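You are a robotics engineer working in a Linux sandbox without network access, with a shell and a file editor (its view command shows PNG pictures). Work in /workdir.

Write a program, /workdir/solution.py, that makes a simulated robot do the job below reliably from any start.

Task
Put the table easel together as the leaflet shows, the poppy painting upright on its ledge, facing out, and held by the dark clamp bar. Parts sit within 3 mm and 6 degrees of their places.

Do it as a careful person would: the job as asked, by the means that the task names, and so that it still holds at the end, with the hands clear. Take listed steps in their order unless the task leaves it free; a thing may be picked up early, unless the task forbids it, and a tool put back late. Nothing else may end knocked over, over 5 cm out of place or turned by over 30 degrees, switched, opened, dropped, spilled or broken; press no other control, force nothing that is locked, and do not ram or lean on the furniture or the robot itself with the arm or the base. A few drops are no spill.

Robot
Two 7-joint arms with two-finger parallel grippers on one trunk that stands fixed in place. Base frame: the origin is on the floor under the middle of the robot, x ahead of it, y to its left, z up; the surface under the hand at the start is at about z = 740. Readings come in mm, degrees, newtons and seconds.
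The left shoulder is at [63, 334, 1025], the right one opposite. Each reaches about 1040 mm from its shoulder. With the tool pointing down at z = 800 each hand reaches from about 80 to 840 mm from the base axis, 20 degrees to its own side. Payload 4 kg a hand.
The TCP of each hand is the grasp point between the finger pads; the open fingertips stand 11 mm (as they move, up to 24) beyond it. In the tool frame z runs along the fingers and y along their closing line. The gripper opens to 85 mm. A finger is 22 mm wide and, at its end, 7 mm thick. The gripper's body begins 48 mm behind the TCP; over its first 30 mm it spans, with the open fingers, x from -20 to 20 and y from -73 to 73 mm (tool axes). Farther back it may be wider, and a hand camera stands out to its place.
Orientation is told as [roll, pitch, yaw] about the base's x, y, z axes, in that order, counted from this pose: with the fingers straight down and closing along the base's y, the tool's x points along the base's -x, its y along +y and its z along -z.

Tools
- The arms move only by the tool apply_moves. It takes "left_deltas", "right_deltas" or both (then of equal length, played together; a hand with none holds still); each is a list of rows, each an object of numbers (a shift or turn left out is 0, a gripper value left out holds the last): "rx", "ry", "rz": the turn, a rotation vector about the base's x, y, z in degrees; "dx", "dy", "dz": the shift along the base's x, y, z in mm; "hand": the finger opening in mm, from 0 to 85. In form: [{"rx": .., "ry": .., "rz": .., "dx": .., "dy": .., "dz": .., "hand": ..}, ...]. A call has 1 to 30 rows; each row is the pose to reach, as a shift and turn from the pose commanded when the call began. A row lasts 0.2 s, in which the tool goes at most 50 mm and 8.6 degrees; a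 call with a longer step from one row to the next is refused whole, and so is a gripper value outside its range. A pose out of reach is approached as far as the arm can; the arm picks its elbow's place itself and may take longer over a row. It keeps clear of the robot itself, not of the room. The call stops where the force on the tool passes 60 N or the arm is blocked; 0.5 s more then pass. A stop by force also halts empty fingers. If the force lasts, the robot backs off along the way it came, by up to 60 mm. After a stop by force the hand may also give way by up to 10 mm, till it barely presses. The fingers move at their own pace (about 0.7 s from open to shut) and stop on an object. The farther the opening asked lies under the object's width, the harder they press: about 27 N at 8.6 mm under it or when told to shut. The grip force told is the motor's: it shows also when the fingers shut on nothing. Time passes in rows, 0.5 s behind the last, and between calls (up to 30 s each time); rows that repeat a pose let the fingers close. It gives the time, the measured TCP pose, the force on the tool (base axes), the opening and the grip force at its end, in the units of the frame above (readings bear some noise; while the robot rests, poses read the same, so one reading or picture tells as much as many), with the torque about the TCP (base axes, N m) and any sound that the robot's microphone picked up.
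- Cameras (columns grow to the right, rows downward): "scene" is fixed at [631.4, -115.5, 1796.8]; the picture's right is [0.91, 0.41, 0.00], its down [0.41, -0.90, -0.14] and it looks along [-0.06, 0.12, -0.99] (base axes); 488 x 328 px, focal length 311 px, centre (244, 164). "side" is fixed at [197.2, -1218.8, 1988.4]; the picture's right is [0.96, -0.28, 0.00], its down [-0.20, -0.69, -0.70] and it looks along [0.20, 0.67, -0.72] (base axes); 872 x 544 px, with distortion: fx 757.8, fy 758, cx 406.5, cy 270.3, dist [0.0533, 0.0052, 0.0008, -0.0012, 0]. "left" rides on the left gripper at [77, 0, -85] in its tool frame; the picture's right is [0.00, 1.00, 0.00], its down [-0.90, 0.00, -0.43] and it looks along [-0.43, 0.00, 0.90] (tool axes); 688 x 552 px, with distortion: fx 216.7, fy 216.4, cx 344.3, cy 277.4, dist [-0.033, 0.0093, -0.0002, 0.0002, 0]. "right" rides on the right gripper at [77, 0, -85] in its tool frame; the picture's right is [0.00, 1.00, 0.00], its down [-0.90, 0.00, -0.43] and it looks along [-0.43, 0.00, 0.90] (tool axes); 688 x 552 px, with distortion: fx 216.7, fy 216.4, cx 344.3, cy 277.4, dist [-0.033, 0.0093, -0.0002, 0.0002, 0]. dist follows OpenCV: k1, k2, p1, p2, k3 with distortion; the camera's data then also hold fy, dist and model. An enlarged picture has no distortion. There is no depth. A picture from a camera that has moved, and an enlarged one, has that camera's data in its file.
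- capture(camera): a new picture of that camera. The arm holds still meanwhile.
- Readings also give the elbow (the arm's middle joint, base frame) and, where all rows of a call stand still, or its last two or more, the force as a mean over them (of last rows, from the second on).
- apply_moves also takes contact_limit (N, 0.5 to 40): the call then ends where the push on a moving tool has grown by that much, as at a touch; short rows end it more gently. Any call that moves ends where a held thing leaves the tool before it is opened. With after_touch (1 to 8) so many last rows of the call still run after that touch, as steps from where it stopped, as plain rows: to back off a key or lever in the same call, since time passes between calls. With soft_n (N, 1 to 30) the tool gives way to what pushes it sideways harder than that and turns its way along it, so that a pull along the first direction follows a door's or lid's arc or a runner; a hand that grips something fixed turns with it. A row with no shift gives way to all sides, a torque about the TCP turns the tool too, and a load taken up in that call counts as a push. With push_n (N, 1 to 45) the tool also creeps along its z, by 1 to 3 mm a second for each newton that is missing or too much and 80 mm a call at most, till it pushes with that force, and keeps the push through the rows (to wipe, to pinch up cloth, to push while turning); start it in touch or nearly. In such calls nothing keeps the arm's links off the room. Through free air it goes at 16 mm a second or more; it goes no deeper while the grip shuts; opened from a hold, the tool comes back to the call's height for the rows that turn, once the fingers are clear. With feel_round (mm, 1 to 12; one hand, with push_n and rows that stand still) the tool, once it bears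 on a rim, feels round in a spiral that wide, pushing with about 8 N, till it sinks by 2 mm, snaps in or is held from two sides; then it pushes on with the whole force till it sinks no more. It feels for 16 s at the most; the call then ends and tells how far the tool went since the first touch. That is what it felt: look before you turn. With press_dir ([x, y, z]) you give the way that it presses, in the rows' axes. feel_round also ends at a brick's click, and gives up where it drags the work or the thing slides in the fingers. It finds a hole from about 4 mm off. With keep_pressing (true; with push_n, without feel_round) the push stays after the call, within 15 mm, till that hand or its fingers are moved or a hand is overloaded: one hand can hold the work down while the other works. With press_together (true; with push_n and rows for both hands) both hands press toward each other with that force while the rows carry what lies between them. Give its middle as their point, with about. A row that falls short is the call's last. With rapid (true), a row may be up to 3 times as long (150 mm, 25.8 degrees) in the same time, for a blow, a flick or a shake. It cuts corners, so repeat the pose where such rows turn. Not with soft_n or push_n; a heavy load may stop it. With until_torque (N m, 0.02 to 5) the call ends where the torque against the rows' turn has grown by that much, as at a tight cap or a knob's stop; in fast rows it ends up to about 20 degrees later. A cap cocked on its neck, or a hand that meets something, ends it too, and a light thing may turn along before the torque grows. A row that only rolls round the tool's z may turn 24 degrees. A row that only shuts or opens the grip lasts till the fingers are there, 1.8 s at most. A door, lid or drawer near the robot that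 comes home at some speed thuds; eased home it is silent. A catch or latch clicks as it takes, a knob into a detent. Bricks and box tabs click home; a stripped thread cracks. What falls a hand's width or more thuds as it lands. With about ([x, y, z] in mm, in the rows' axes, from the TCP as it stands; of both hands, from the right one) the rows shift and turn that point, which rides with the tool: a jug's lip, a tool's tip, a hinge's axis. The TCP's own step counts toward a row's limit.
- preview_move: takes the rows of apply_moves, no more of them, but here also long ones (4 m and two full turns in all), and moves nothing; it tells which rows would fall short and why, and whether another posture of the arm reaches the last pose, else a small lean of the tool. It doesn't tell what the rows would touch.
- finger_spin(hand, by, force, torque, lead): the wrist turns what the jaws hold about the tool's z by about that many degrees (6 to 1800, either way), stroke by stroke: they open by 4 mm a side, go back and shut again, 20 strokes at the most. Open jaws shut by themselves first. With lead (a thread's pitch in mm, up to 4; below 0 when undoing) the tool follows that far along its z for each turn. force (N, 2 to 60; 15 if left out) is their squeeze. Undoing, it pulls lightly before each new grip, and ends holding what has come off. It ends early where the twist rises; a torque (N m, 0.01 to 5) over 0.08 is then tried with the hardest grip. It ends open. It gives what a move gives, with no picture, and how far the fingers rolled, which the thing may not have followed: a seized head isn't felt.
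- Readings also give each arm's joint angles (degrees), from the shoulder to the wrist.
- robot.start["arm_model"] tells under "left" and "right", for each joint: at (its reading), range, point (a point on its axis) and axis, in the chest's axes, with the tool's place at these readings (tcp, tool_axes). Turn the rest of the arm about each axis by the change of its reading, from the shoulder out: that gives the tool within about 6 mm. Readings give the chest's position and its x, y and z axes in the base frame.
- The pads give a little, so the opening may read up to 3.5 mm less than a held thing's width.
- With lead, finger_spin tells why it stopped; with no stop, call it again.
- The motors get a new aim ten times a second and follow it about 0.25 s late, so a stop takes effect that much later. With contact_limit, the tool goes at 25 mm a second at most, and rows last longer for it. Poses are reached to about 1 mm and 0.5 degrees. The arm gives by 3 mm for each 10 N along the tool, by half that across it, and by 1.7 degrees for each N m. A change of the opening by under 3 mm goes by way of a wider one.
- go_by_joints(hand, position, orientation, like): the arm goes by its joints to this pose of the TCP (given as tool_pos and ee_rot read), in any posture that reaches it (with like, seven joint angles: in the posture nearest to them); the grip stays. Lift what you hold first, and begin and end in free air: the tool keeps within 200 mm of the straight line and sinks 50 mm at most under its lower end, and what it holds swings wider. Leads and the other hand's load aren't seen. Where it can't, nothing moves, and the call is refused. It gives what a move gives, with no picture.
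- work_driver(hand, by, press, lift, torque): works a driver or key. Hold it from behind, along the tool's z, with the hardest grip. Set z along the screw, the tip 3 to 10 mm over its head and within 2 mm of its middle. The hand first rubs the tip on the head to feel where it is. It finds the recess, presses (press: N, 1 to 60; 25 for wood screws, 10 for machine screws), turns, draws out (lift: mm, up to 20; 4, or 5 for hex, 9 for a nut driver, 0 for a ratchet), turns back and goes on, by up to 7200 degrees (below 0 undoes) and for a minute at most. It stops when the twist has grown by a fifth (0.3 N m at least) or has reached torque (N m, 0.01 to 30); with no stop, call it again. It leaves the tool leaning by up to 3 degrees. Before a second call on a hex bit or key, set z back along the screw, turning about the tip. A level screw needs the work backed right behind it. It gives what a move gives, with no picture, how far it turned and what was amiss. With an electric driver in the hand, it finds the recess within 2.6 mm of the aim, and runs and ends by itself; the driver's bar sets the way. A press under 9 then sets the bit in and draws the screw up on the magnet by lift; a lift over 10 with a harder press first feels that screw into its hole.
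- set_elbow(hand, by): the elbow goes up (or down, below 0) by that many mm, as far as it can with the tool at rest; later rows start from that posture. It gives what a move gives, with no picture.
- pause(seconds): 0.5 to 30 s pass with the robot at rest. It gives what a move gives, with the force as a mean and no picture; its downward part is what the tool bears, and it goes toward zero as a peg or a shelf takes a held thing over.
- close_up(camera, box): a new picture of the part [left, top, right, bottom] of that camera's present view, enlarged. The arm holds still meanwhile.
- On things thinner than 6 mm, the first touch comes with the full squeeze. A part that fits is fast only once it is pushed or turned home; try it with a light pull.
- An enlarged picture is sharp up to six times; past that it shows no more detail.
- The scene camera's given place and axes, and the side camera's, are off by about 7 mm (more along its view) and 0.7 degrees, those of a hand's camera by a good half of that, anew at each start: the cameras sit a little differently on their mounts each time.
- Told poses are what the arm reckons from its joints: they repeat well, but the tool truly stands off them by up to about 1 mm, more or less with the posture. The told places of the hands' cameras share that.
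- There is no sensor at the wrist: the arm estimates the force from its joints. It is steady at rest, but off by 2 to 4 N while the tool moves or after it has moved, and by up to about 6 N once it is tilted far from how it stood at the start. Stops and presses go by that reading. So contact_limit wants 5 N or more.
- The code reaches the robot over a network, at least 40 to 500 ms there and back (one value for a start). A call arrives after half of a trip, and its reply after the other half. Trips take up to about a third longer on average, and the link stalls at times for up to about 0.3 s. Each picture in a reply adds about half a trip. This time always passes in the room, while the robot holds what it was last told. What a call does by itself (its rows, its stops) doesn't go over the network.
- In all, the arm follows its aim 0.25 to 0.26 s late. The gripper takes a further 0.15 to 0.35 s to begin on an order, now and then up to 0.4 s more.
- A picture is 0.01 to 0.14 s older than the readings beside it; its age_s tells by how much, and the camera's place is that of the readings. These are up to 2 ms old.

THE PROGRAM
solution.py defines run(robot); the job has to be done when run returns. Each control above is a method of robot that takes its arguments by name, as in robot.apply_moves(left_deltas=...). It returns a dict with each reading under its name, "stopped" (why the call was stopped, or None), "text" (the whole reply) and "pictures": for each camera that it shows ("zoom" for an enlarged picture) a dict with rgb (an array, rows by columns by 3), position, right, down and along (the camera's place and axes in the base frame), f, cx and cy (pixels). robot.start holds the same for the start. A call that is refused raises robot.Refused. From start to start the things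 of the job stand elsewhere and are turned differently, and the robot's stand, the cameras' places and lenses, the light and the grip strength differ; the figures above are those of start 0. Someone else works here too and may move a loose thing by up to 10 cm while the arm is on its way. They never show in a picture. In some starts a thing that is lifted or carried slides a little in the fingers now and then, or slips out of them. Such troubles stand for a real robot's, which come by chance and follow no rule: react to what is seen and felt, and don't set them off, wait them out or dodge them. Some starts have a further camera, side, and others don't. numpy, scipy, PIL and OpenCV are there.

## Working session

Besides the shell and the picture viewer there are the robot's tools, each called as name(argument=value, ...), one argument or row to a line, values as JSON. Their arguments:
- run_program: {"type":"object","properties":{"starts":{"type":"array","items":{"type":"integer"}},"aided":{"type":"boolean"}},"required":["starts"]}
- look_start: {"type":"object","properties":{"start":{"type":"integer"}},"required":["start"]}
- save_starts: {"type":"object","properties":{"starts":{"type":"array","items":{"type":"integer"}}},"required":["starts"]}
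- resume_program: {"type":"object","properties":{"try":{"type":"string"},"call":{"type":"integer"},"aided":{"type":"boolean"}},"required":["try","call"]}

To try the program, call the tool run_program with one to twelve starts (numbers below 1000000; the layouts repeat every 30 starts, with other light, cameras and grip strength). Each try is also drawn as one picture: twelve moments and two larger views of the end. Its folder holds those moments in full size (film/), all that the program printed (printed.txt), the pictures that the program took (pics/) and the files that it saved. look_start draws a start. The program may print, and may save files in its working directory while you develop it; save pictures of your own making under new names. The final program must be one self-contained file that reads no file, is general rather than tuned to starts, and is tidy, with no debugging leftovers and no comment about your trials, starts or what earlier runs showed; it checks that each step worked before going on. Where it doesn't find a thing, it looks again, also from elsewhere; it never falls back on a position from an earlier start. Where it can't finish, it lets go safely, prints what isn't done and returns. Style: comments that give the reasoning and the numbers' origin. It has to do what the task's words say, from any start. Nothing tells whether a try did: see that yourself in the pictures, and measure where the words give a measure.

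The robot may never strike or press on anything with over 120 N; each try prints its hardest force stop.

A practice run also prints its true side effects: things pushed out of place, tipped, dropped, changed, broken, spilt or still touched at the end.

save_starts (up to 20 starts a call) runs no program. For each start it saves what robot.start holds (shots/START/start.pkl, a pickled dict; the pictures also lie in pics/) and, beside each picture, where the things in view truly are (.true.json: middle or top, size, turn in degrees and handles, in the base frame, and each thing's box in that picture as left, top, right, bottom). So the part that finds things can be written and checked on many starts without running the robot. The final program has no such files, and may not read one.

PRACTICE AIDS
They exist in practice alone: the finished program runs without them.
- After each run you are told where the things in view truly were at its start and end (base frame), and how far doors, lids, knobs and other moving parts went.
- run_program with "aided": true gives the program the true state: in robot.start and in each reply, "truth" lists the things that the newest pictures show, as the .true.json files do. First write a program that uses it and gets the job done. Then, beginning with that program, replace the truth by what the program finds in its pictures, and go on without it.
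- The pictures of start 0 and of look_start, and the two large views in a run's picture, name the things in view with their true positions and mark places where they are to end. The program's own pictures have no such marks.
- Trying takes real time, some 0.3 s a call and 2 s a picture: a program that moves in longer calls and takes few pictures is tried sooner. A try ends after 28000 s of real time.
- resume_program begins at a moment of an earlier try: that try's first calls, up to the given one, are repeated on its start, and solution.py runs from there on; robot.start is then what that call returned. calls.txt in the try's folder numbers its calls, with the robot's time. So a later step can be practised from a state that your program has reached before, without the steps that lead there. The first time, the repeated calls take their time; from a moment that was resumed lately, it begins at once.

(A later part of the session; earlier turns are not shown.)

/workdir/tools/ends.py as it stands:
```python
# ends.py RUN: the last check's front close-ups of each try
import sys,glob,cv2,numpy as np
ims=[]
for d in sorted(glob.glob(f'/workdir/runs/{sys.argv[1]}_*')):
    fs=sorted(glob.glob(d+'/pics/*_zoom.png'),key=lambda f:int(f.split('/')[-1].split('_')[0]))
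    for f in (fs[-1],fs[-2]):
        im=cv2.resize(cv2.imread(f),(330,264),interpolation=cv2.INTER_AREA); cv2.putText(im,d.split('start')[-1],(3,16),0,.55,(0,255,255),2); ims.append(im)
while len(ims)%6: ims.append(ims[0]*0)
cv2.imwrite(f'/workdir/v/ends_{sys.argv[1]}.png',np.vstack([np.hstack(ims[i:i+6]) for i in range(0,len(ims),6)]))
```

```bash
cd /workdir && cp solution.py final_062.py && sed -n 1,700p solution.py
```

```text
"""Puts the table easel together in the leaflet's order: posts, pegs, ledge, painting, clamp bar, top rail.

The joints have a few tenths of a mm of play, while a camera's told place is off by several mm. So the
hand cameras are first calibrated on the easel's base, and each held part is measured in the same pictures
as its joint. Parts are found by fitting their shapes to the edges in the pictures. They go in by feel,
as the base stands loose, and each is looked at once it is let go. After a setback (a slip, a part that
was moved, a catch) the program finds out anew how things stand and goes on from there.
"""

import collections
import contextlib
import functools
import itertools

import cv2
import numpy as np
from scipy.spatial import ConvexHull
from scipy.spatial.transform import Rotation
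from scipy.stats import qmc

# ---------------------------------------------------------------------------
# Poses: 4x4 matrices in mm; angles in degrees
# ---------------------------------------------------------------------------


def unit(v):
    v = np.asarray(v, float)
    return v / np.maximum(np.linalg.norm(v, axis=-1, keepdims=True), 1e-12)


def pose(axes=np.eye(3), at=(0, 0, 0)):
    T = np.eye(4)
    T[:3, :3], T[:3, 3] = axes, at
    return T


def shift(x=0.0, y=0.0, z=0.0):
    return pose(at=(x, y, z))


def turn(x=0.0, y=0.0, z=0.0):
    """The turn by a rotation vector."""
    return pose(Rotation.from_rotvec([x, y, z], degrees=True).as_matrix())


def inv(T):
    return pose(T[:3, :3].T, -T[:3, :3].T @ T[:3, 3])


def apply(T, points):
    return np.asarray(points, float) @ T[:3, :3].T + T[:3, 3]


def rotvec(R):
    return Rotation.from_matrix(R).as_rotvec(degrees=True)


def gap(A, B):
    """Shift and rotation vector (base axes) that lead from pose A to pose B."""
    return np.r_[B[:3, 3] - A[:3, 3], rotvec(B[:3, :3] @ A[:3, :3].T)]


def apart(A, B):
    """Distance and angle between two poses."""
    g = gap(A, B)
    return np.linalg.norm(g[:3]), np.linalg.norm(g[3:])


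def moved(A, g):
    """The inverse of gap()."""
    return pose(turn(*g[3:])[:3, :3] @ A[:3, :3], A[:3, 3] + g[:3])


def between(A, B, mm, degrees):
    """Poses from A (left out) to B, in equal steps no longer than given."""
    dist, angle = apart(A, B)
    n = int(max(1, np.ceil(dist / mm), np.ceil(angle / degrees)))
    g = gap(A, B)
    return [moved(A, g * i / n) for i in range(1, n + 1)]


def through(poses, mm, degrees):
    return [T for A, B in zip(poses, poses[1:]) for T in between(A, B, mm, degrees)]


def onto(a, b):
    """The rotation vector that turns direction a onto direction b."""
    axis = np.cross(a, b)
    return unit(axis) * np.degrees(np.arctan2(np.linalg.norm(axis), a @ b))


X, Y, Z = np.eye(3)
DOWN = pose(np.diag([-1.0, 1.0, -1.0]))  # the tool at roll = pitch = yaw = 0


# ---------------------------------------------------------------------------
# Shapes: unions of convex solids, for fitting pictures and for keeping clear
# ---------------------------------------------------------------------------

# The hand camera on its mount as told (tool frame; its x right, y down, z ahead).
MOUNT = shift(77, 0, -84.6) @ turn(y=-25.46) @ turn(z=90)


def box(x0, x1, y0, y1, z0, z1):
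    return np.array(list(itertools.product((x0, x1), (y0, y1), (z0, z1))), float)


def prism(outline, y0, y1):
    """An (x, z) outline drawn out along y."""
    return np.array([(x, y, z) for x, z in outline for y in (y0, y1)], float)


def circle(radius, x=0.0, z=0.0, sides=16):
    return [(x + radius * np.cos(a), z + radius * np.sin(a)) for a in np.arange(sides) * 2 * np.pi / sides]


class Shape:
    """Solids (each given by its corners), and the rims of holes: (corners, outward normal of the face)."""

    def __init__(self, solids, rims=(), spacing=2.5, rounding=0.0):
        self.solids, self.rims, self.planes = solids, rims, []
        self.corners = np.vstack(solids)
        self.middle = (self.corners.min(0) + self.corners.max(0)) / 2
        self.radius = np.linalg.norm(self.corners - self.middle, axis=1).max()
        edges = []  # two ends, the normals of the two faces, the solid's number, the edge's radius
        for k, (corners, radius) in enumerate(zip(solids, np.broadcast_to(rounding, len(solids)))):
            planes = np.unique(ConvexHull(corners).equations.round(5) + 0.0, axis=0)
            self.planes.append(planes)
            on = np.abs(corners @ planes[:, :3].T + planes[:, 3]) < 0.02
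            for i, j in zip(*np.nonzero(np.triu(on.T.astype(int) @ on == 2, 1))):
                edges.append((*corners[on[:, i] & on[:, j]], planes[i, :3], planes[j, :3], k, radius))
        for corners, normal in rims:
            for a, b in zip(corners, np.roll(corners, 1, 0)):
                edges.append((a, b, normal, unit(corners.mean(0) - (a + b) / 2), -1, 0.0))
        rows = []
        for number, (a, b, n1, n2, k, radius) in enumerate(edges):
            count = max(1, round(np.linalg.norm(b - a) / (spacing if k >= 0 else 1.5)))
            t = (np.arange(count)[:, None] + 0.5) / count
            rows.append(np.c_[a + t * (b - a), np.tile(np.r_[unit(b - a), n1, n2, k, radius, number], (count, 1))])
        rows = np.vstack(rows)
        self.cloud = rows[:, :3]
        # Where two solids meet there is no edge to be seen.
        for k, planes in enumerate(self.planes):
            inside = (rows[:, :3] @ planes[:, :3].T + planes[:, 3]).max(1) < 0.05
            rows = rows[~inside | (rows[:, 12] == k) | (rows[:, 12] < 0)]
        self.points, self.tangents, self.normal1, self.normal2 = (rows[:, i:i + 3] for i in (0, 3, 6, 9))
        self.is_rim, self.rounding, self.edge = rows[:, 12] < 0, rows[:, 13], rows[:, 14].astype(int)

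    def distance(self, points):
        """How far points lie outside (a lower bound; below 0 inside)."""
        return np.min([(planes[:, :3] @ points.T + planes[:, 3:]).max(0) for planes in self.planes], 0)

    def hides(self, points, eye, grown=0.0):
        """Which points it hides from the eye."""
        hidden = np.zeros(len(points), bool)
        for planes in self.planes:
            at_eye = (planes[:, :3] @ eye + planes[:, 3] - grown)[:, None]
            if at_eye.max() < 0:  # the camera's own housing
                continue
            at_point = planes[:, :3] @ points.T + planes[:, 3:] - grown
            slope = at_eye - at_point
            cut = -at_point / np.where(np.abs(slope) < 1e-9, 1e-9, slope)
            enter = np.where(slope <= -1e-9, cut, 0).max(0).clip(0, None)
            leave = np.where(slope > -1e-9, cut, 1).min(0).clip(None, 1)
            hidden |= enter < leave
        return hidden


def clearance(a, A, b, B, far=30.0):
    """The room between shape a at pose A and shape b at pose B; no more than far."""
    room = far
    for one, other, T in ((a, b, inv(B) @ A), (b, a, inv(A) @ B)):
        low, high = other.corners.min(0) - far, other.corners.max(0) + far
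        corners = apply(T, one.corners)
        if (corners.max(0) < low).any() or (corners.min(0) > high).any():
            return far
        points = apply(T, one.cloud)
        points = points[((points > low) & (points < high)).all(1)]
        if len(points):
            room = min(room, other.distance(points).min())
    return room


def mortises(half_x, half_y, *faces):
    """The rims of the two rectangular holes for the posts, on faces given as (z, +1 or -1)."""
    return [(np.array([(i * half_x, y + j * half_y, z) for i, j in ((-1, -1), (1, -1), (1, 1), (-1, 1))]),
             np.array([0.0, 0.0, way])) for y in (-POST_Y, POST_Y) for z, way in faces]


# The kit, as measured in calibrated close-ups. Each part's axes are those of the finished easel:
# x to its back, y to the robot's left, z up. The bars have their origin under the middle between
# their two holes, a post in its foot, a peg where head and shaft meet.
POST_Y = 60.0
HOLE_Z = 62.0  # a post's peg hole, above its foot
BASE = Shape([box(-20, 20, -90, 90, 0, 38), box(-75, 75, 90, 112, 0, 26), box(-75, 75, -112, -90, 0, 26)],
             mortises(10.3, 7.3, (38, 1)), rounding=[0.5, 2, 2])
POST = Shape([prism([(-10, 0), (10, 0), (10, 225), (6, 240), (-6, 240), (-10, 225)], -7, 7),
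              prism([(-6, 240), (6, 240), (6, 251), (2.5, 258), (-2.5, 258), (-6, 251)], -4, 4)],
             [(prism(circle(3.3, z=HOLE_Z), 7 * way, 0)[::2], np.array([0.0, way, 0.0])) for way in (-1, 1)],
             rounding=0.8)
PEG = Shape([np.vstack([prism(circle(7), 0, 16.5), prism(circle(5.5), 18, 0)[::2]]),
             np.vstack([prism(circle(3), -16.7, 0), prism(circle(1.8), -18, 0)[::2]])], spacing=1.2)
LEDGE = Shape([box(-47, 16, -105, 105, 0, 14), box(-28, 16, -80, 80, 14, 28),
               prism([(-47, 14), (-42, 14), (-42, 21), (-44, 25), (-47, 25)], -105, 105)],
              mortises(10.6, 7.6, (28, 1), (0, -1)), rounding=0.5)
CLAMP = Shape([box(-28, 16, -85, 85, 0, 22), box(-28, -24, -30, 30, -7, 0)],
              mortises(10.7, 7.7, (22, 1), (0, -1)), rounding=0.5)
RAIL = Shape([box(-12, 12, -80, 80, 0, 14)], mortises(6.5, 4.5, (14, 1), (0, -1)), rounding=0.5)
PAINTING = Shape([box(-5, 5, -90, 90, 0, 120)])
# The drawing board, from the middle of its top: the plate, four battens, the painting's stand, the pegs' cradles.
BOARD = Shape([box(-150, 150, -400, 400, -8, 0)]
              + [box(-125, end, y - 5, y + 5, 0, 8) for y, end in ((320, 100), (190, 100), (-190, -15), (-310, -15))]
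              + [box(x, x + 7, -300, -180, 0, 14) for x in (32.5, 50.5)]
              + [box(x, x + 3, y, y + 16, 0, 3) for x in (-114, -99) for y in (-68, 52)], spacing=5)
# Only to keep clear of, also from the board's top: the table, and the room behind the board in which
# the leaflet leans back (265 mm high, at 54 degrees).
TABLE = Shape([box(-400, 700, -800, 800, -60, -8)], spacing=200)
LEAFLET = Shape([prism([(160, -8), (352, 257), (480, -8)], -360, 360)], spacing=15)


def fingertip(opening):
    """How far the fingertips stand beyond the TCP: they swing on 57 mm links, from 11 mm when open."""
    return np.sqrt(57.15 ** 2 - (opening / 2 - 4.9) ** 2) - 33


@functools.lru_cache(None)
def hand_shape(opening):
    """The gripper with its camera and wrist (tool frame): as told, and as pictures of it show."""
    y, tip = opening / 2, fingertip(opening)
    knuckle = (57 + 0.13 * opening, -61 - 0.2 * opening)

    def link(outline, width):  # a (y, z) outline drawn out along x
        return prism(outline, -width / 2, width / 2)[:, [1, 0, 2]]

    finger = [box(-11, 11, y, y + 7, tip - 38, tip), box(-8, 8, y + 7, y + 12, tip - 40, tip - 7),
              link([(y + 2, tip - 38), (y + 14, tip - 38), (y + 32, tip - 48), knuckle,
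                    (knuckle[0] - 3, knuckle[1] - 8), (30, -86)], 28),
              link([(y + 2, tip - 52), (y + 14, tip - 58), (20, -84), (6, -78)], 39)]
    # The wrist widens in this model, to leave more room where it swings wider.
    wrist = np.array([(x, y, z) for radius, z in ((41, -95), (62, -340)) for x, y in circle(radius, sides=8)])
    camera = apply(MOUNT, box(-20, 20, -15, 15, -25, 4))
    palm = link([(-16, -48), (16, -48), (38, -76), (38, -95), (-38, -95), (-38, -76)], 32)
    fittings = [box(30, 75, -46, 46, -165, -126), box(30, 75, -8, 8, -126, -98), box(-56, -30, -16, 16, -124, -84)]
    return Shape(finger + [solid * (1, -1, 1) for solid in finger] + [palm, wrist, camera] + fittings, spacing=5)


# ---------------------------------------------------------------------------
# Seeing: shapes are fitted to the edges in the hand cameras' pictures
# ---------------------------------------------------------------------------

MOUNT_DOUBT = [4] * 3 + [0.8] * 3  # how far a camera sits off its told place
POSTURE_DOUBT = [0.3] * 3 + [0.07] * 3  # how far the arm's reckoning changes from posture to posture

# What is known of a thing beforehand: its pose, with six deviations (own axes) about a pivot.
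# A rider goes along with the first thing of a fit, and its deviations are its play on that.
Guess = collections.namedtuple("Guess", "shape pose doubt pivot rider", defaults=[False])
# What the pictures say: its pose, the share of its outline that they bear out, and the samples in view.
Sighting = collections.namedtuple("Sighting", "pose support samples")
SEEN = 0.68  # a true fit has this share of its outline borne out, a chance one less
SURE = 0.93  # with this share there is no need to look for a better one
SCATTER = (qmc.Halton(6, scramble=False).random(1000) - 0.5) * 3.5  # evenly spread, with a deviation of 1


def best_of(sightings):
    return max(filter(None, sightings), key=lambda sighting: sighting.support, default=None)


class View:
    """One picture by a hand's camera; blockers are the hands' (shape, pose) when it was taken."""

    def __init__(self, picture, hand, blockers):
        self.f, self.centre = picture["f"], np.array([picture["cx"], picture["cy"]]) - 0.5
        rgb = np.asarray(picture["rgb"])
        if "dist" in picture:
            ideal = np.array([[self.f, 0, self.centre[0]], [0, self.f, self.centre[1]], [0, 0, 1]])
            lens = ideal.copy()
            lens[1, 1] = picture["fy"]
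            rgb = cv2.undistort(rgb, lens, np.asarray(picture["dist"], float), None, ideal)
        self.rgb = cv2.GaussianBlur(rgb.astype(np.float32), (0, 0), 0.7)
        self.size = np.array(rgb.shape[1::-1])
        # The camera's axes are told more finely than the tool's angles.
        axes = Rotation.from_matrix(np.c_[picture["right"], picture["down"], picture["along"]]).as_matrix()
        self.tool = pose(axes @ MOUNT[:3, :3].T, hand.at[:3, 3])
        self.hand, self.blockers, self.jitter = hand, blockers, np.zeros(6)
        self.place()

    def place(self):
        self.camera = moved(self.tool @ self.hand.mount, self.jitter)

    def project(self, points):
        """Pixel positions and depths."""
        local = apply(inv(self.camera), points)
        return local[..., :2] / np.maximum(local[..., 2:], 1) * self.f + self.centre, local[..., 2]

    def contains(self, pixels, depth):
        return (depth > 30) & ((pixels > 4) & (pixels < self.size - 5)).all(-1)

    def colours(self, pixels):
        return cv2.remap(self.rgb, pixels.astype(np.float32), None, cv2.INTER_LINEAR, borderMode=cv2.BORDER_REPLICATE)


def visible_edges(view, shape, T, others):
    """The edge samples that should show: their numbers, their places on the shape, and which are outlines."""
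    eye = apply(inv(T), view.camera[:3, 3])
    sight = unit(eye - shape.points)
    facing1, facing2 = (sight * shape.normal1).sum(1), (sight * shape.normal2).sum(1)
    bend = (shape.normal1 * shape.normal2).sum(1)
    outline = facing1 * facing2 <= 0
    crease = (np.minimum(facing1, facing2) > 0.12) & (bend < 0.6)
    which = np.nonzero(np.where(shape.is_rim, facing1 > 0.25, outline | crease)
                       & (np.abs((sight * shape.tangents).sum(1)) < 0.985)
                       & view.contains(*view.project(apply(T, shape.points))))[0]
< truncated lines 313-415 >
...ced = [(guess.shape, T) for guess, T in zip(guesses, poses)]
        traces = [(i, Trace(view, *placed[i], others + placed[:i] + placed[i + 1:], 1.5 * width + 0.5))
                  for i in range(len(guesses)) for view in views]
        traces = [(i, trace) for i, trace in traces if len(trace.points)]
        for _ in range(4):
            terms = list(beliefs(guesses, poses))
            terms += [([number[view]], belief(-view.jitter, POSTURE_DOUBT)) for view in views]
            terms += [([number[hand]], belief(gap(hand.mount, MOUNT), MOUNT_DOUBT)) for hand in calibrated]
            terms += [([i] + [number[each] for each in (trace.view, trace.view.hand) if each in number],
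                       trace.equations(poses[i], guesses[i].pivot, width)) for i, trace in traces]
            step = least_squares(terms, len(guesses) + len(number))
            poses = [moved(T @ shift(*guess.pivot), g) @ inv(shift(*guess.pivot))
                     for guess, T, g in zip(guesses, poses, step)]
            for hand in calibrated:
                hand.mount = moved(hand.mount, step[number[hand]])
            for view in views:
                view.jitter = view.jitter + step[number[view]]
                view.place()
    sightings = []
    for i, T in enumerate(poses):
        borne_out, total, samples = 0.0, 1e-9, 0
        for trace in (trace for k, trace in traces if k == i):
            weight = trace.weight * trace.outline
            borne_out += weight @ (trace.match(T, 1.0)[1] > 0.2)
            total, samples = total + weight.sum(), samples + trace.outline.sum()
        sightings.append(Sighting(T, borne_out / total, samples))
    for view in views:
        view.jitter = np.zeros(6)
        view.place()
    return sightings


def edge_maps(view, blur, known):
    """For eight directions of an edge's normal: how strong a colour step lies within blur pixels.

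    Steps that the known things account for are left out.
    """
    explained = np.zeros(view.rgb.shape[:2], np.uint8)
    for shape, T in known:
        which, points, _ = visible_edges(view, shape, T, [thing for thing in known if thing[1] is not T])
        ends = [view.project(apply(T, points + way * shape.tangents[which]))[0] for way in (-2, 2)]
        cv2.polylines(explained, np.stack(ends, 1).round().astype(np.int32), False, 1, 3)
    dx, dy = (cv2.Sobel(view.rgb, cv2.CV_32F, *order, scale=1 / 8) for order in ((1, 0), (0, 1)))
    light = view.rgb.mean(2) + 60
    maps = []
    for angle in np.arange(8) * np.pi / 8:
        across = np.linalg.norm(dx * np.cos(angle) + dy * np.sin(angle), axis=2)
        along = np.linalg.norm(dy * np.cos(angle) - dx * np.sin(angle), axis=2)
        strength = np.clip(((across - 1.5 * along) / light - 0.02) / 0.08, 0, 1).astype(np.float32)
        strength[explained > 0] = 0
        spread = cv2.dilate(strength, cv2.getStructuringElement(cv2.MORPH_ELLIPSE, (2 * int(blur / 2) + 1,) * 2))
        maps.append(cv2.GaussianBlur(spread, (0, 0), blur / 2))
    return np.array(maps)


def edge_score(view, maps, points, tangents):
    """How well rows of edge samples fall on the maps' steps; out of view they count as chance would."""
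    pixels, depth = view.project(points)
    ahead = view.project(points + tangents)[0] - pixels
    way = np.round(np.arctan2(ahead[..., 0], -ahead[..., 1]) * 8 / np.pi).astype(int) % 8
    cell = np.clip(pixels.round().astype(int), 0, view.size - 1)
    return np.where(view.contains(pixels, depth), maps[way, cell[..., 1], cell[..., 0]], 0.15).mean(-1)


def likeliest(views, shape, expected, candidates, known, count=3):
    """Coarse search among poses in which a shape shows much the same edges as in the expected one."""
    candidates, scores = np.array(candidates), np.zeros(len(candidates))
    axes, places = candidates[:, :3, :3].transpose(0, 2, 1), candidates[:, None, :3, 3]
    for view in views:
        which, _, outline = visible_edges(view, shape, expected, known)
        which = which[outline][::max(1, outline.sum() // 80)]
        if len(which) > 10:
            depth = np.median(view.project(apply(expected, shape.points[which]))[1])
            maps = edge_maps(view, max(1.5, 1.5 * view.f / depth), known)
            scores += edge_score(view, maps, shape.points[which] @ axes + places, shape.tangents[which] @ axes)
    corners, found = shape.corners @ axes + places, []
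    for _ in range(count):
        best = scores.argmax()
        found.append(candidates[best])
        scores[np.linalg.norm(corners - corners[best], axis=2).max(1) < 4] = -1
    return found


def locate(views, guess, others, candidates=()):
    """The best sighting of one thing. A fit may lock onto neighbouring edges, so a poor one is begun anew.

    That is with a wider reach, and from the likeliest of many poses: within the guess's doubt, and those given.
    """
    first = fit(views, [guess], others, 4)[0]
    if first.support > SURE or first.samples < 20:
        return first
    about = guess.pose @ shift(*guess.pivot)
    spread = [about @ moved(np.eye(4), g) @ inv(shift(*guess.pivot)) for g in SCATTER * guess.doubt]
    starts = likeliest(views, guess.shape, guess.pose, spread + list(candidates), others)
    second = best_of(fit(views, [guess], others, 16)
                     + [fit(views, [guess._replace(pose=T)], others, 2)[0] for T in starts])
    return second if second.support > first.support + 0.03 else first  # these may stray: they must do clearly better


def wooden(rgb):
    """Wood, even dark or overexposed, is a quarter redder than blue; the table and the board are not."""
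    return rgb[..., 0] > 1.22 * rgb[..., 2] + 4


def likely_poses(views, shape, stance, area, known, count):
    """Coarse search for a shape that rests on one side (stance) in a level area (its corners), at any yaw.

    Compares the edges of its upper faces with the first view's on a grid; the best places then
    slide along that view's rays, and all the views choose their height.
    """
    upward = np.maximum(shape.normal1 @ stance[2, :3], shape.normal2 @ stance[2, :3])
    sideways = np.minimum(shape.normal1 @ stance[2, :3], shape.normal2 @ stance[2, :3])
    # The painting is so thin that its whole outline shows, and its slate edge hardly stands out from the board.
    which = np.nonzero((upward > 0.1) & (sideways < 0.1) | (shape is PAINTING) & (shape.points[:, 0] < -4.9))[0]
    which = which[::max(1, len(which) // 60)]
    corners = apply(stance, shape.corners)
    low, high = corners.min(0), corners.max(0)
    top = np.r_[(low + high)[:2] / 2, high[2]]
    points, tangents = apply(stance, shape.points[which]) - top, shape.tangents[which] @ stance[:3, :3].T
    pitch = np.clip(shape.radius / 20, 2.5, 10)
    maps = [edge_maps(view, max(1.5, 0.8 * pitch * view.f / view.project(area.mean(0))[1]), known) for view in views]

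    def score(v, spots, yaw):
        return edge_score(views[v], maps[v], spots[:, None] + apply(turn(z=yaw), points), apply(turn(z=yaw), tangents))

    xs, ys = (np.arange(area[:, k].min(), area[:, k].max(), pitch) for k in (0, 1))
    spots = np.array([(x, y, area[0, 2] + high[2] - low[2]) for x in xs for y in ys])
    spots = spots[views[0].contains(*views[0].project(spots))]
    if shape is not PAINTING:
        columns, rows = views[0].project(spots)[0].round().astype(int).T
        spots = spots[wooden(views[0].rgb[rows, columns])]
    if not len(spots):
        return []
    yaws = np.arange(0, 360, 5 if shape.radius > 50 else 15)
    scores = np.array([score(0, spots, yaw) for yaw in yaws])
    found = []
    while len(found) < 6 * count and scores.max() > 0.15:
        y, s = np.unravel_index(scores.argmax(), scores.shape)
        scores[np.ix_(np.abs((yaws - yaws[y] + 180) % 360 - 180) <= 2 * yaws[1],
                      np.linalg.norm(spots - spots[s], axis=1) < 2.5 * pitch)] = 0
        ray = views[0].camera[:3, 3] - spots[s]
        rises = np.arange(-12, 41, 3.0)
        slid = spots[s] + rises[:, None] * ray / ray[2]
        joint = np.mean([score(v, slid, yaws[y]) for v in range(len(views))], 0) - np.abs(rises) / 1000
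        found.append((joint.max(), shift(*slid[joint.argmax()]) @ turn(z=yaws[y]) @ shift(*-top) @ stance))
    return [T for _, T in sorted(found, key=lambda entry: -entry[0])[:count]]


# ---------------------------------------------------------------------------
# The arm's kinematics, to choose postures that stay clear of the joint limits
# ---------------------------------------------------------------------------

EASY = 12.0  # the highest strain (see Chain.strain) that a planned posture may have


def wound_up(q):
    """Which rows of joint angles have the shoulder or the wrist turned over, as they get by degrees in long use."""
    return (np.abs(q[:, 0]) > 90) | (np.abs(q[:, 2]) > 110) | (np.abs(q[:, 4]) > 90) | (q[:, 5] < 0)


class Chain:
    def __init__(self, model, chest):
        self.zero = np.array(model["at"], float)
        self.low, self.high = np.array(model["range"], float).T
        self.points = apply(chest, model["point"])
        self.axes = unit(model["axis"]) @ chest[:3, :3].T
        axes = Rotation.from_matrix(np.array(model["tool_axes"]).T).as_matrix()
        self.tool = chest @ pose(axes, model["tcp"])
        self.cross = np.array([np.cross(np.eye(3), a) for a in self.axes])

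    def forward(self, q):
        """For rows of joint angles: tool poses, joint points and joint axes."""
        angle = np.radians(q - self.zero)[:, :, None, None]
        turns = np.eye(3) + np.sin(angle) * self.cross + (1 - np.cos(angle)) * (self.cross @ self.cross)
        R, t = np.tile(np.eye(3), (len(q), 1, 1)), np.zeros((len(q), 3))
        points, axes = [], []
        for i in range(7):
            points.append(R @ self.points[i] + t)
            axes.append(R @ self.axes[i])
            R = R @ turns[:, i]
            t = points[-1] - R @ self.points[i]
        T = np.tile(np.eye(4), (len(q), 1, 1))
        T[:, :3, :3], T[:, :3, 3] = R, t
        return T @ self.tool, np.stack(points, 1), np.stack(axes, 1)

    def solve(self, goal, q, rounds):
        """Damped least squares from each row of q; gives the angles and which rows got there."""
        for _ in range(rounds):
            T, points, axes = self.forward(q)
            # 300 mm (the wrist-to-tool length) weigh as much as one radian.
            miss = np.c_[(goal[:3, 3] - T[:, :3, 3]) / 300,
                         np.radians(rotvec(goal[:3, :3] @ T[:, :3, :3].transpose(0, 2, 1)))]
            if np.abs(miss).max() < 0.002:
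                break
            Jt = np.concatenate([np.cross(axes, T[:, None, :3, 3] - points) / 300, axes], 2)
            step = (Jt @ np.linalg.solve(Jt.transpose(0, 2, 1) @ Jt + 1e-3 * np.eye(6), miss[..., None]))[..., 0]
            step /= np.maximum(1, np.abs(step).max(1, keepdims=True) / 0.5)
            q = np.clip(q + np.degrees(step), self.low, self.high)
        return q, np.linalg.norm(miss, axis=1) < 0.01

    def strain(self, q):
        """Grows near joint limits and the straight wrist, and with a low or inward elbow."""
        room = np.minimum(q - self.low, self.high - q)
        elbow = self.forward(q)[1][:, 3]
        outward = elbow[:, 1] * np.sign(self.points[0, 1])
        return ((np.maximum(0, 1 - room / 30) ** 2).sum(1) * 10
                + np.maximum(0, 1 - q[:, 5] / 25) ** 2 * 6
                + np.maximum(0, 1 - (elbow[:, 2] - self.points[1, 2]) / 400) ** 2 * 5
                + np.maximum(0, 1 - outward / 330) ** 2 * 5)

    def raised(self, T, level):
        """The tool lifted to that height, and drawn in where the arm (735 mm to the wrist) would all but stretch."""
        rise = max(0, level - T[2, 3])
        wrist = apply(T, (0, 0, -310)) + (0, 0, rise) - self.points[1]
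        beyond = np.linalg.norm(wrist[:2]) - np.sqrt(max(0, 690 ** 2 - wrist[2] ** 2))
        return shift(*-np.clip(beyond, 0, 0.7 * rise) * unit(wrist[:2]), rise) @ T

    def postures(self, path):
        """Postures at path[0] from which the whole path can be followed, with their strain, best first."""
        seeds = np.array([[a, 35, b, 90, 0, 70, c]
                          for a, b in ((-40, -60), (0, -30), (20, 0), (40, 30), (80, 60))
                          for c in (-120, 0, 120)], float)
        first, ok = self.solve(path[0], seeds, 30)
        first = first[ok & ~wound_up(first)]
        worst = self.follow(first, path) if len(first) else np.zeros(0)
        order = [i for i in np.argsort(worst) if np.isfinite(worst[i])]
        return first[order], worst[order]

    def manages(self, path, limit=EASY):
        return (self.postures(path)[1] < limit).any()

    def follow(self, q, path):
        """Tracks a path from each row of q, as the arm does. Gives the worst strains (inf where it falls short)."""
        worst, at_first = np.zeros(len(q)), self.strain(q)
        for T in through(path, 60, 15):
            q, ok = self.solve(T, q, 7)  # 3 rounds do, but for where the wrist or the shoulder is all but straight
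            ok |= np.allclose(T, path[0])  # there it is, even if a joint reads a little past its limit
            strain = self.strain(q)
            at_first = np.minimum(at_first, strain)  # getting out of a strained posture is no strain
            worst = np.where(ok, np.maximum(worst, strain * (strain > at_first + 1)), np.inf)
            if np.isinf(worst).all():
                break
        return np.maximum(worst, self.strain(q))


# ---------------------------------------------------------------------------
# One arm: moves in absolute poses, its fingers and its camera
# ---------------------------------------------------------------------------


class Setback(Exception):
    """A step didn't work out; it may be tried again."""


class Impasse(Exception):
    """There is no use in trying on."""


class Hand:
    def __init__(self, robot, readings, name):
        self.robot, self.readings, self.name = robot, readings, name
        self.side = 1 if name == "left" else -1
        chest = pose(np.array(readings["chest axes"]).T, readings["chest position"])
        self.chain = Chain(readings["arm_model"][name], chest)
        self.lens = readings["pictures"][name]
        self.mount = MOUNT
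        self.aim = self.at  # the commanded pose, from which a call's rows count
        self.trail = []  # the way by which it last travelled
        self.load = None  # the part in the fingers
        self.hold = None  # its pose in the tool frame
        self.width = None  # what the fingers shut to on it

    def reading(self, key):
        return np.array(self.readings[f"{self.name}_{key}"], float)

    @property
    def at(self):
        axes = Rotation.from_euler("xyz", self.reading("ee_rot"), degrees=True).as_matrix()
        return pose(axes, self.reading("tool_pos")) @ DOWN

    @property
    def opening(self):
        return float(self.reading("opening"))

    @property
    def shape(self):
```

run_program(
  starts=[230,231,232,233,234,235,236,237,238,239,240,241],
)

```text
start 230: the program ran to its end; ended at 679 s after 354 calls; force stops 0; side effects: none; picture: runs/062_start230/film.png
truly, at the start (base frame, mm): easel post middle [470.0, 269.0, 763.0], turned 82.0 degrees; easel peg middle [465.0, 66.0, 755.0], turned -164.0 degrees; easel post middle [470.0, -239.0, 763.0], turned 97.0 degrees; easel peg middle [465.0, -36.0, 755.0], turned -164.0 degrees; easel ledge middle [542.0, 270.0, 770.0], turned -90.0 degrees; poppy painting middle [615.0, -225.0, 808.0], turned -90.0 degrees; dark clamp bar middle [691.0, 347.0, 759.0], turned 104.0 degrees; easel top rail middle [678.0, -211.0, 755.0], turned -68.0 degrees; easel base middle [575.0, 15.0, 767.0], turned -90.0 degrees; table easel drawing board middle [570.0, 15.0, 751.0], turned -90.0 degrees
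truly, at the end (base frame, mm): easel post middle [575.0, 75.0, 881.0], turned 90.0 degrees; easel peg middle [576.0, 84.0, 813.0], turned 167.0 degrees; easel post middle [575.0, -45.0, 881.0], turned 90.0 degrees; easel peg middle [577.0, -54.0, 813.0], turned 13.0 degrees; easel ledge middle [560.0, 15.0, 834.0], turned -90.0 degrees; poppy painting middle [550.0, 15.0, 893.0], turned -90.0 degrees; dark clamp bar middle [568.0, 15.0, 960.0], turned -90.0 degrees; easel top rail middle [574.0, 15.0, 999.0], turned 90.0 degrees
The easel is together and has been checked.

start 231: the program ran to its end; ended at 599 s after 350 calls; force stops 0; side effects: none; picture: runs/062_start231/film.png
truly, at the start (base frame, mm): easel post middle [370.0, 269.0, 763.0], turned 86.0 degrees; easel peg middle [365.0, 66.0, 755.0], turned -164.0 degrees; easel post middle [370.0, -239.0, 763.0], turned 94.0 degrees; easel peg middle [365.0, -36.0, 755.0], turned -164.0 degrees; easel ledge middle [442.0, 270.0, 770.0], turned -90.0 degrees; poppy painting middle [515.0, -225.0, 808.0], turned -90.0 degrees; dark clamp bar middle [598.0, 314.0, 759.0], turned 42.0 degrees; easel top rail middle [447.0, -205.0, 761.0], turned -80.0 degrees; easel base middle [475.0, 15.0, 767.0], turned -90.0 degrees; table easel drawing board middle [470.0, 15.0, 751.0], turned -90.0 degrees; table easel leaflet middle [789.0, -3.0, 873.0], turned -81.0 degrees
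truly, at the end (base frame, mm): easel post middle [474.0, 76.0, 881.0], turned 90.0 degrees; easel peg middle [475.0, 84.0, 813.0], turned 166.0 degrees; easel post middle [473.0, -44.0, 881.0], turned 90.0 degrees; easel peg middle [474.0, -53.0, 813.0], turned 13.0 degrees; easel ledge middle [458.0, 16.0, 834.0], turned -90.0 degrees; poppy painting middle [448.0, 16.0, 893.0], turned -90.0 degrees; dark clamp bar middle [466.0, 16.0, 960.0], turned -90.0 degrees; easel top rail middle [472.0, 16.0, 999.0], turned -91.0 degrees
The easel is together and has been checked.

start 232: the program ran to its end; ended at 637 s after 352 calls; force stops 0; side effects: none; picture: runs/062_start232/film.png
truly, at the start (base frame, mm): easel post middle [370.0, 269.0, 763.0], turned 80.0 degrees; easel peg middle [365.0, 66.0, 755.0], turned -164.0 degrees; easel post middle [370.0, -239.0, 763.0], turned 99.0 degrees; easel peg middle [365.0, -36.0, 755.0], turned -164.0 degrees; easel ledge middle [489.0, 353.0, 769.0], turned -100.0 degrees; poppy painting middle [515.0, -225.0, 808.0], turned -90.0 degrees; dark clamp bar middle [601.0, 234.0, 759.0], turned 101.0 degrees; easel top rail middle [430.0, -235.0, 763.0], turned -90.0 degrees; easel base middle [475.0, 15.0, 767.0], turned -90.0 degrees; table easel drawing board middle [470.0, 15.0, 751.0], turned -90.0 degrees; table easel leaflet middle [770.0, -49.0, 873.0], turned -89.0 degrees
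truly, at the end (base frame, mm): easel post middle [473.0, 76.0, 881.0], turned 90.0 degrees; easel peg middle [474.0, 84.0, 813.0], turned 167.0 degrees; easel post middle [474.0, -44.0, 881.0], turned 90.0 degrees; easel peg middle [475.0, -53.0, 813.0], turned 13.0 degrees; easel ledge middle [458.0, 16.0, 834.0], turned -90.0 degrees; poppy painting middle [448.0, 16.0, 893.0], turned -90.0 degrees; dark clamp bar middle [466.0, 15.0, 960.0], turned -90.0 degrees; easel top rail middle [472.0, 15.0, 999.0], turned 90.0 degrees
The easel is together and has been checked.

start 233: the program ran to its end; ended at 613 s after 351 calls; force stops 0; side effects: none; picture: runs/062_start233/film.png
truly, at the start (base frame, mm): easel post middle [420.0, 369.0, 763.0], turned 86.0 degrees; easel peg middle [415.0, 166.0, 755.0], turned -164.0 degrees; easel post middle [420.0, -139.0, 763.0], turned 94.0 degrees; easel peg middle [415.0, 64.0, 755.0], turned -164.0 degrees; easel ledge middle [492.0, 370.0, 770.0], turned -90.0 degrees; poppy painting middle [565.0, -125.0, 808.0], turned -90.0 degrees; dark clamp bar middle [638.0, 450.0, 763.0], turned 133.0 degrees; easel top rail middle [352.0, -151.0, 747.0], turned 87.0 degrees; easel base middle [525.0, 115.0, 767.0], turned -90.0 degrees; table easel drawing board middle [520.0, 115.0, 751.0], turned -90.0 degrees
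truly, at the end (base frame, mm): easel post middle [524.0, 176.0, 881.0], turned 90.0 degrees; easel peg middle [525.0, 184.0, 813.0], turned 167.0 degrees; easel post middle [524.0, 56.0, 881.0], turned 90.0 degrees; easel peg middle [525.0, 47.0, 813.0], turned 12.0 degrees; easel ledge middle [509.0, 116.0, 834.0], turned -90.0 degrees; poppy painting middle [498.0, 116.0, 893.0], turned -90.0 degrees; dark clamp bar middle [517.0, 116.0, 960.0], turned -90.0 degrees; easel top rail middle [522.0, 115.0, 999.0], turned 90.0 degrees; easel base middle [525.0, 116.0, 767.0], turned -90.0 degrees
The easel is together and has been checked.

start 234: the program ran to its end; ended at 667 s after 377 calls; force stops 0; side effects: none; picture: runs/062_start234/film.png
truly, at the start (base frame, mm): easel post middle [470.0, 169.0, 763.0], turned 83.0 degrees; easel peg middle [465.0, -34.0, 755.0], turned -164.0 degrees; easel post middle [470.0, -339.0, 763.0], turned 96.0 degrees; easel peg middle [465.0, -136.0, 755.0], turned -164.0 degrees; easel ledge middle [542.0, 170.0, 770.0], turned -90.0 degrees; poppy painting middle [615.0, -325.0, 808.0], turned -90.0 degrees; dark clamp bar middle [688.0, 193.0, 759.0], turned 176.0 degrees; easel top rail middle [653.0, -300.0, 755.0], turned 95.0 degrees; easel base middle [575.0, -85.0, 767.0], turned -90.0 degrees; table easel drawing board middle [570.0, -85.0, 751.0], turned -90.0 degrees; table easel leaflet middle [866.0, -194.0, 873.0], turned -92.0 degrees
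truly, at the end (base frame, mm): easel post middle [575.0, -24.0, 881.0], turned 90.0 degrees; easel peg middle [576.0, -16.0, 813.0], turned 168.0 degrees; easel post middle [575.0, -145.0, 881.0], turned 90.0 degrees; easel peg middle [576.0, -153.0, 813.0], turned 15.0 degrees; easel ledge middle [560.0, -84.0, 834.0], turned -90.0 degrees; poppy painting middle [550.0, -84.0, 893.0], turned -90.0 degrees; dark clamp bar middle [568.0, -85.0, 960.0], turned -90.0 degrees; easel top rail middle [574.0, -85.0, 999.0], turned 90.0 degrees
The easel is together and has been checked.

start 235: the program ran to its end; ended at 783 s after 354 calls; force stops 0; side effects: none; picture: runs/062_start235/film.png
truly, at the start (base frame, mm): easel post middle [320.0, 319.0, 763.0], turned 87.0 degrees; easel peg middle [315.0, 116.0, 755.0], turned -164.0 degrees; easel post middle [320.0, -189.0, 763.0], turned 92.0 degrees; easel peg middle [315.0, 14.0, 755.0], turned -164.0 degrees; easel ledge middle [392.0, 320.0, 770.0], turned -90.0 degrees; poppy painting middle [465.0, -175.0, 808.0], turned -90.0 degrees; dark clamp bar middle [525.0, 305.0, 761.0], turned 121.0 degrees; easel top rail middle [414.0, -223.0, 759.0], turned -87.0 degrees; easel base middle [425.0, 65.0, 767.0], turned -90.0 degrees; table easel drawing board middle [420.0, 65.0, 751.0], turned -90.0 degrees; table easel leaflet middle [735.0, 108.0, 873.0], turned -84.0 degrees
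truly, at the end (base frame, mm): easel post middle [424.0, 125.0, 881.0], turned 90.0 degrees; easel peg middle [425.0, 134.0, 813.0], turned 168.0 degrees; easel post middle [423.0, 5.0, 881.0], turned 90.0 degrees; easel peg middle [424.0, -4.0, 813.0], turned 14.0 degrees; easel ledge middle [408.0, 65.0, 834.0], turned -90.0 degrees; poppy painting middle [398.0, 66.0, 893.0], turned -90.0 degrees; dark clamp bar middle [416.0, 64.0, 960.0], turned -90.0 degrees; easel top rail middle [422.0, 64.0, 999.0], turned -91.0 degrees
The easel is together and has been checked.

start 236: the program ran to its end; ended at 739 s after 406 calls; force stops 0; side effects: none; picture: runs/062_start236/film.png
truly, at the start (base frame, mm): easel post middle [470.0, 319.0, 763.0], turned 85.0 degrees; easel peg middle [465.0, 116.0, 755.0], turned -164.0 degrees; easel post middle [470.0, -189.0, 763.0], turned 94.0 degrees; easel peg middle [465.0, 14.0, 755.0], turned -164.0 degrees; easel ledge middle [550.0, 354.0, 770.0], turned 91.0 degrees; poppy painting middle [615.0, -175.0, 808.0], turned -90.0 degrees; dark clamp bar middle [638.0, 293.0, 763.0], turned 92.0 degrees; easel top rail middle [696.0, -224.0, 755.0], turned 48.0 degrees; easel base middle [575.0, 65.0, 767.0], turned -90.0 degrees; table easel drawing board middle [570.0, 65.0, 751.0], turned -90.0 degrees
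truly, at the end (base frame, mm): easel post middle [575.0, 126.0, 881.0], turned 90.0 degrees; easel peg middle [576.0, 135.0, 813.0], turned 165.0 degrees; easel post middle [575.0, 6.0, 881.0], turned 90.0 degrees; easel peg middle [576.0, -3.0, 813.0], turned 12.0 degrees; easel ledge middle [560.0, 65.0, 834.0], turned -90.0 degrees; poppy painting middle [549.0, 66.0, 893.0], turned -90.0 degrees; dark clamp bar middle [568.0, 66.0, 960.0], turned -90.0 degrees; easel top rail middle [573.0, 66.0, 999.0], turned 89.0 degrees
The ledge: it had to be set down otherwise first.
The ledge: it had to be set down otherwise first.
The easel is together and has been checked.

start 237: the program ran to its end; ended at 963 s after 466 calls; force stops 0; side effects: none; picture: runs/062_start237/film.png
truly, at the start (base frame, mm): easel post middle [470.0, 219.0, 763.0], turned 87.0 degrees; easel peg middle [465.0, 16.0, 755.0], turned -164.0 degrees; easel post middle [470.0, -289.0, 763.0], turned 92.0 degrees; easel peg middle [465.0, -86.0, 755.0], turned -164.0 degrees; easel ledge middle [542.0, 220.0, 770.0], turned -90.0 degrees; poppy painting middle [615.0, -275.0, 808.0], turned -90.0 degrees; dark clamp bar middle [685.0, 255.0, 759.0], turned -168.0 degrees; easel top rail middle [532.0, -382.0, 760.0], turned -90.0 degrees; easel base middle [575.0, -35.0, 767.0], turned -90.0 degrees; table easel drawing board middle [570.0, -35.0, 751.0], turned -90.0 degrees
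truly, at the end (base frame, mm): easel post middle [575.0, 26.0, 881.0], turned 90.0 degrees; easel peg middle [576.0, 35.0, 813.0], turned 166.0 degrees; easel post middle [575.0, -94.0, 881.0], turned 90.0 degrees; easel peg middle [576.0, -103.0, 813.0], turned 13.0 degrees; easel ledge middle [560.0, -34.0, 833.0], turned -90.0 degrees; poppy painting middle [549.0, -34.0, 893.0], turned -90.0 degrees; dark clamp bar middle [568.0, -34.0, 960.0], turned -90.0 degrees; easel top rail middle [573.0, -34.0, 999.0], turned -90.0 degrees
The painting: it slipped out of the fingers.
The painting: the fingers met something on their way.
The top rail: it no longer lies where it was seen.
The easel is together and has been checked.

start 238: the program ran to its end; ended at 664 s after 352 calls; force stops 0; side effects: none; picture: runs/062_start238/film.png
truly, at the start (base frame, mm): easel post middle [370.0, 269.0, 763.0], turned 94.0 degrees; easel peg middle [365.0, 66.0, 755.0], turned -164.0 degrees; easel post middle [370.0, -239.0, 763.0], turned 87.0 degrees; easel peg middle [365.0, -36.0, 755.0], turned -164.0 degrees; easel ledge middle [442.0, 270.0, 770.0], turned -90.0 degrees; poppy painting middle [515.0, -225.0, 808.0], turned -90.0 degrees; dark clamp bar middle [532.0, 270.0, 763.0], turned -90.0 degrees; easel top rail middle [308.0, -21.0, 752.0], turned 83.0 degrees; easel base middle [475.0, 15.0, 767.0], turned -90.0 degrees; table easel drawing board middle [470.0, 15.0, 751.0], turned -90.0 degrees; table easel leaflet middle [744.0, 66.0, 873.0], turned -90.0 degrees
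truly, at the end (base frame, mm): easel post middle [474.0, 75.0, 881.0], turned 90.0 degrees; easel peg middle [475.0, 83.0, 813.0], turned 167.0 degrees; easel post middle [473.0, -46.0, 881.0], turned 90.0 degrees; easel peg middle [474.0, -54.0, 813.0], turned 13.0 degrees; easel ledge middle [458.0, 15.0, 834.0], turned -90.0 degrees; poppy painting middle [448.0, 15.0, 893.0], turned -90.0 degrees; dark clamp bar middle [466.0, 14.0, 960.0], turned -90.0 degrees; easel top rail middle [472.0, 14.0, 999.0], turned -91.0 degrees
The easel is together and has been checked.

start 239: the program ran to its end; ended at 657 s after 349 calls; force stops 0; side effects: none; picture: runs/062_start239/film.png
truly, at the start (base frame, mm): easel post middle [370.0, 269.0, 763.0], turned 85.0 degrees; easel peg middle [365.0, 66.0, 755.0], turned -164.0 degrees; easel post middle [370.0, -239.0, 763.0], turned 94.0 degrees; easel peg middle [365.0, -36.0, 755.0], turned -164.0 degrees; easel ledge middle [456.0, 337.0, 770.0], turned 88.0 degrees; poppy painting middle [515.0, -225.0, 808.0], turned -90.0 degrees; dark clamp bar middle [591.0, 232.0, 759.0], turned 95.0 degrees; easel top rail middle [430.0, -235.0, 763.0], turned -90.0 degrees; easel base middle [475.0, 15.0, 767.0], turned -90.0 degrees; table easel drawing board middle [470.0, 15.0, 751.0], turned -90.0 degrees
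truly, at the end (base frame, mm): easel post middle [474.0, 75.0, 881.0], turned 90.0 degrees; easel peg middle [475.0, 84.0, 813.0], turned 167.0 degrees; easel post middle [473.0, -45.0, 881.0], turned 90.0 degrees; easel peg middle [474.0, -53.0, 813.0], turned 13.0 degrees; easel ledge middle [459.0, 16.0, 834.0], turned -90.0 degrees; poppy painting middle [448.0, 16.0, 893.0], turned -90.0 degrees; dark clamp bar middle [466.0, 15.0, 960.0], turned -90.0 degrees; easel top rail middle [472.0, 15.0, 999.0], turned 90.0 degrees
The easel is together and has been checked.

start 240: the program ran to its end; ended at 602 s after 354 calls; force stops 0; side effects: none; picture: runs/062_start240/film.png
truly, at the start (base frame, mm): easel post middle [470.0, 219.0, 763.0], turned 89.0 degrees; easel peg middle [465.0, 16.0, 755.0], turned -164.0 degrees; easel post middle [470.0, -289.0, 763.0], turned 91.0 degrees; easel peg middle [465.0, -86.0, 755.0], turned -164.0 degrees; easel ledge middle [542.0, 220.0, 770.0], turned -90.0 degrees; poppy painting middle [615.0, -275.0, 808.0], turned -90.0 degrees; dark clamp bar middle [674.0, 299.0, 762.0], turned 18.0 degrees; easel top rail middle [530.0, -285.0, 763.0], turned -90.0 degrees; easel base middle [575.0, -35.0, 767.0], turned -90.0 degrees; table easel drawing board middle [570.0, -35.0, 751.0], turned -90.0 degrees; table easel leaflet middle [890.0, -113.0, 873.0], turned -78.0 degrees
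truly, at the end (base frame, mm): easel post middle [575.0, 25.0, 881.0], turned 90.0 degrees; easel peg middle [576.0, 34.0, 813.0], turned 166.0 degrees; easel post middle [575.0, -95.0, 881.0], turned 90.0 degrees; easel peg middle [576.0, -103.0, 813.0], turned 13.0 degrees; easel ledge middle [560.0, -35.0, 834.0], turned -90.0 degrees; poppy painting middle [549.0, -35.0, 893.0], turned -90.0 degrees; dark clamp bar middle [568.0, -35.0, 960.0], turned -90.0 degrees; easel top rail middle [573.0, -34.0, 999.0], turned -90.0 degrees
The easel is together and has been checked.

start 241: the program ran to its end; ended at 828 s after 366 calls; force stops 0; side effects: none; picture: runs/062_start241/film.png
truly, at the start (base frame, mm): easel post middle [420.0, 269.0, 763.0], turned 83.0 degrees; easel peg middle [415.0, 66.0, 755.0], turned -164.0 degrees; easel post middle [420.0, -239.0, 763.0], turned 96.0 degrees; easel peg middle [415.0, -36.0, 755.0], turned -164.0 degrees; easel ledge middle [492.0, 270.0, 770.0], turned -90.0 degrees; poppy painting middle [565.0, -225.0, 808.0], turned -90.0 degrees; dark clamp bar middle [623.0, 284.0, 763.0], turned -81.0 degrees; easel top rail middle [665.0, -75.0, 755.0], turned 87.0 degrees; easel base middle [525.0, 15.0, 767.0], turned -90.0 degrees; table easel drawing board middle [520.0, 15.0, 751.0], turned -90.0 degrees
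truly, at the end (base frame, mm): easel post middle [523.0, 75.0, 881.0], turned 90.0 degrees; easel peg middle [524.0, 84.0, 813.0], turned 166.0 degrees; easel post middle [523.0, -45.0, 881.0], turned 90.0 degrees; easel peg middle [524.0, -54.0, 813.0], turned 13.0 degrees; easel ledge middle [508.0, 15.0, 833.0], turned -90.0 degrees; poppy painting middle [498.0, 15.0, 893.0], turned -90.0 degrees; dark clamp bar middle [516.0, 15.0, 960.0], turned -90.0 degrees; easel top rail middle [522.0, 15.0, 999.0], turned 90.0 degrees
The top rail: it slipped out of the fingers.
The easel is together and has been checked.
```

```bash
cd /workdir && OMP_NUM_THREADS=1 python3 tools/ends.py 062; cmp solution.py final_062.py && echo same
```

```text
same
```

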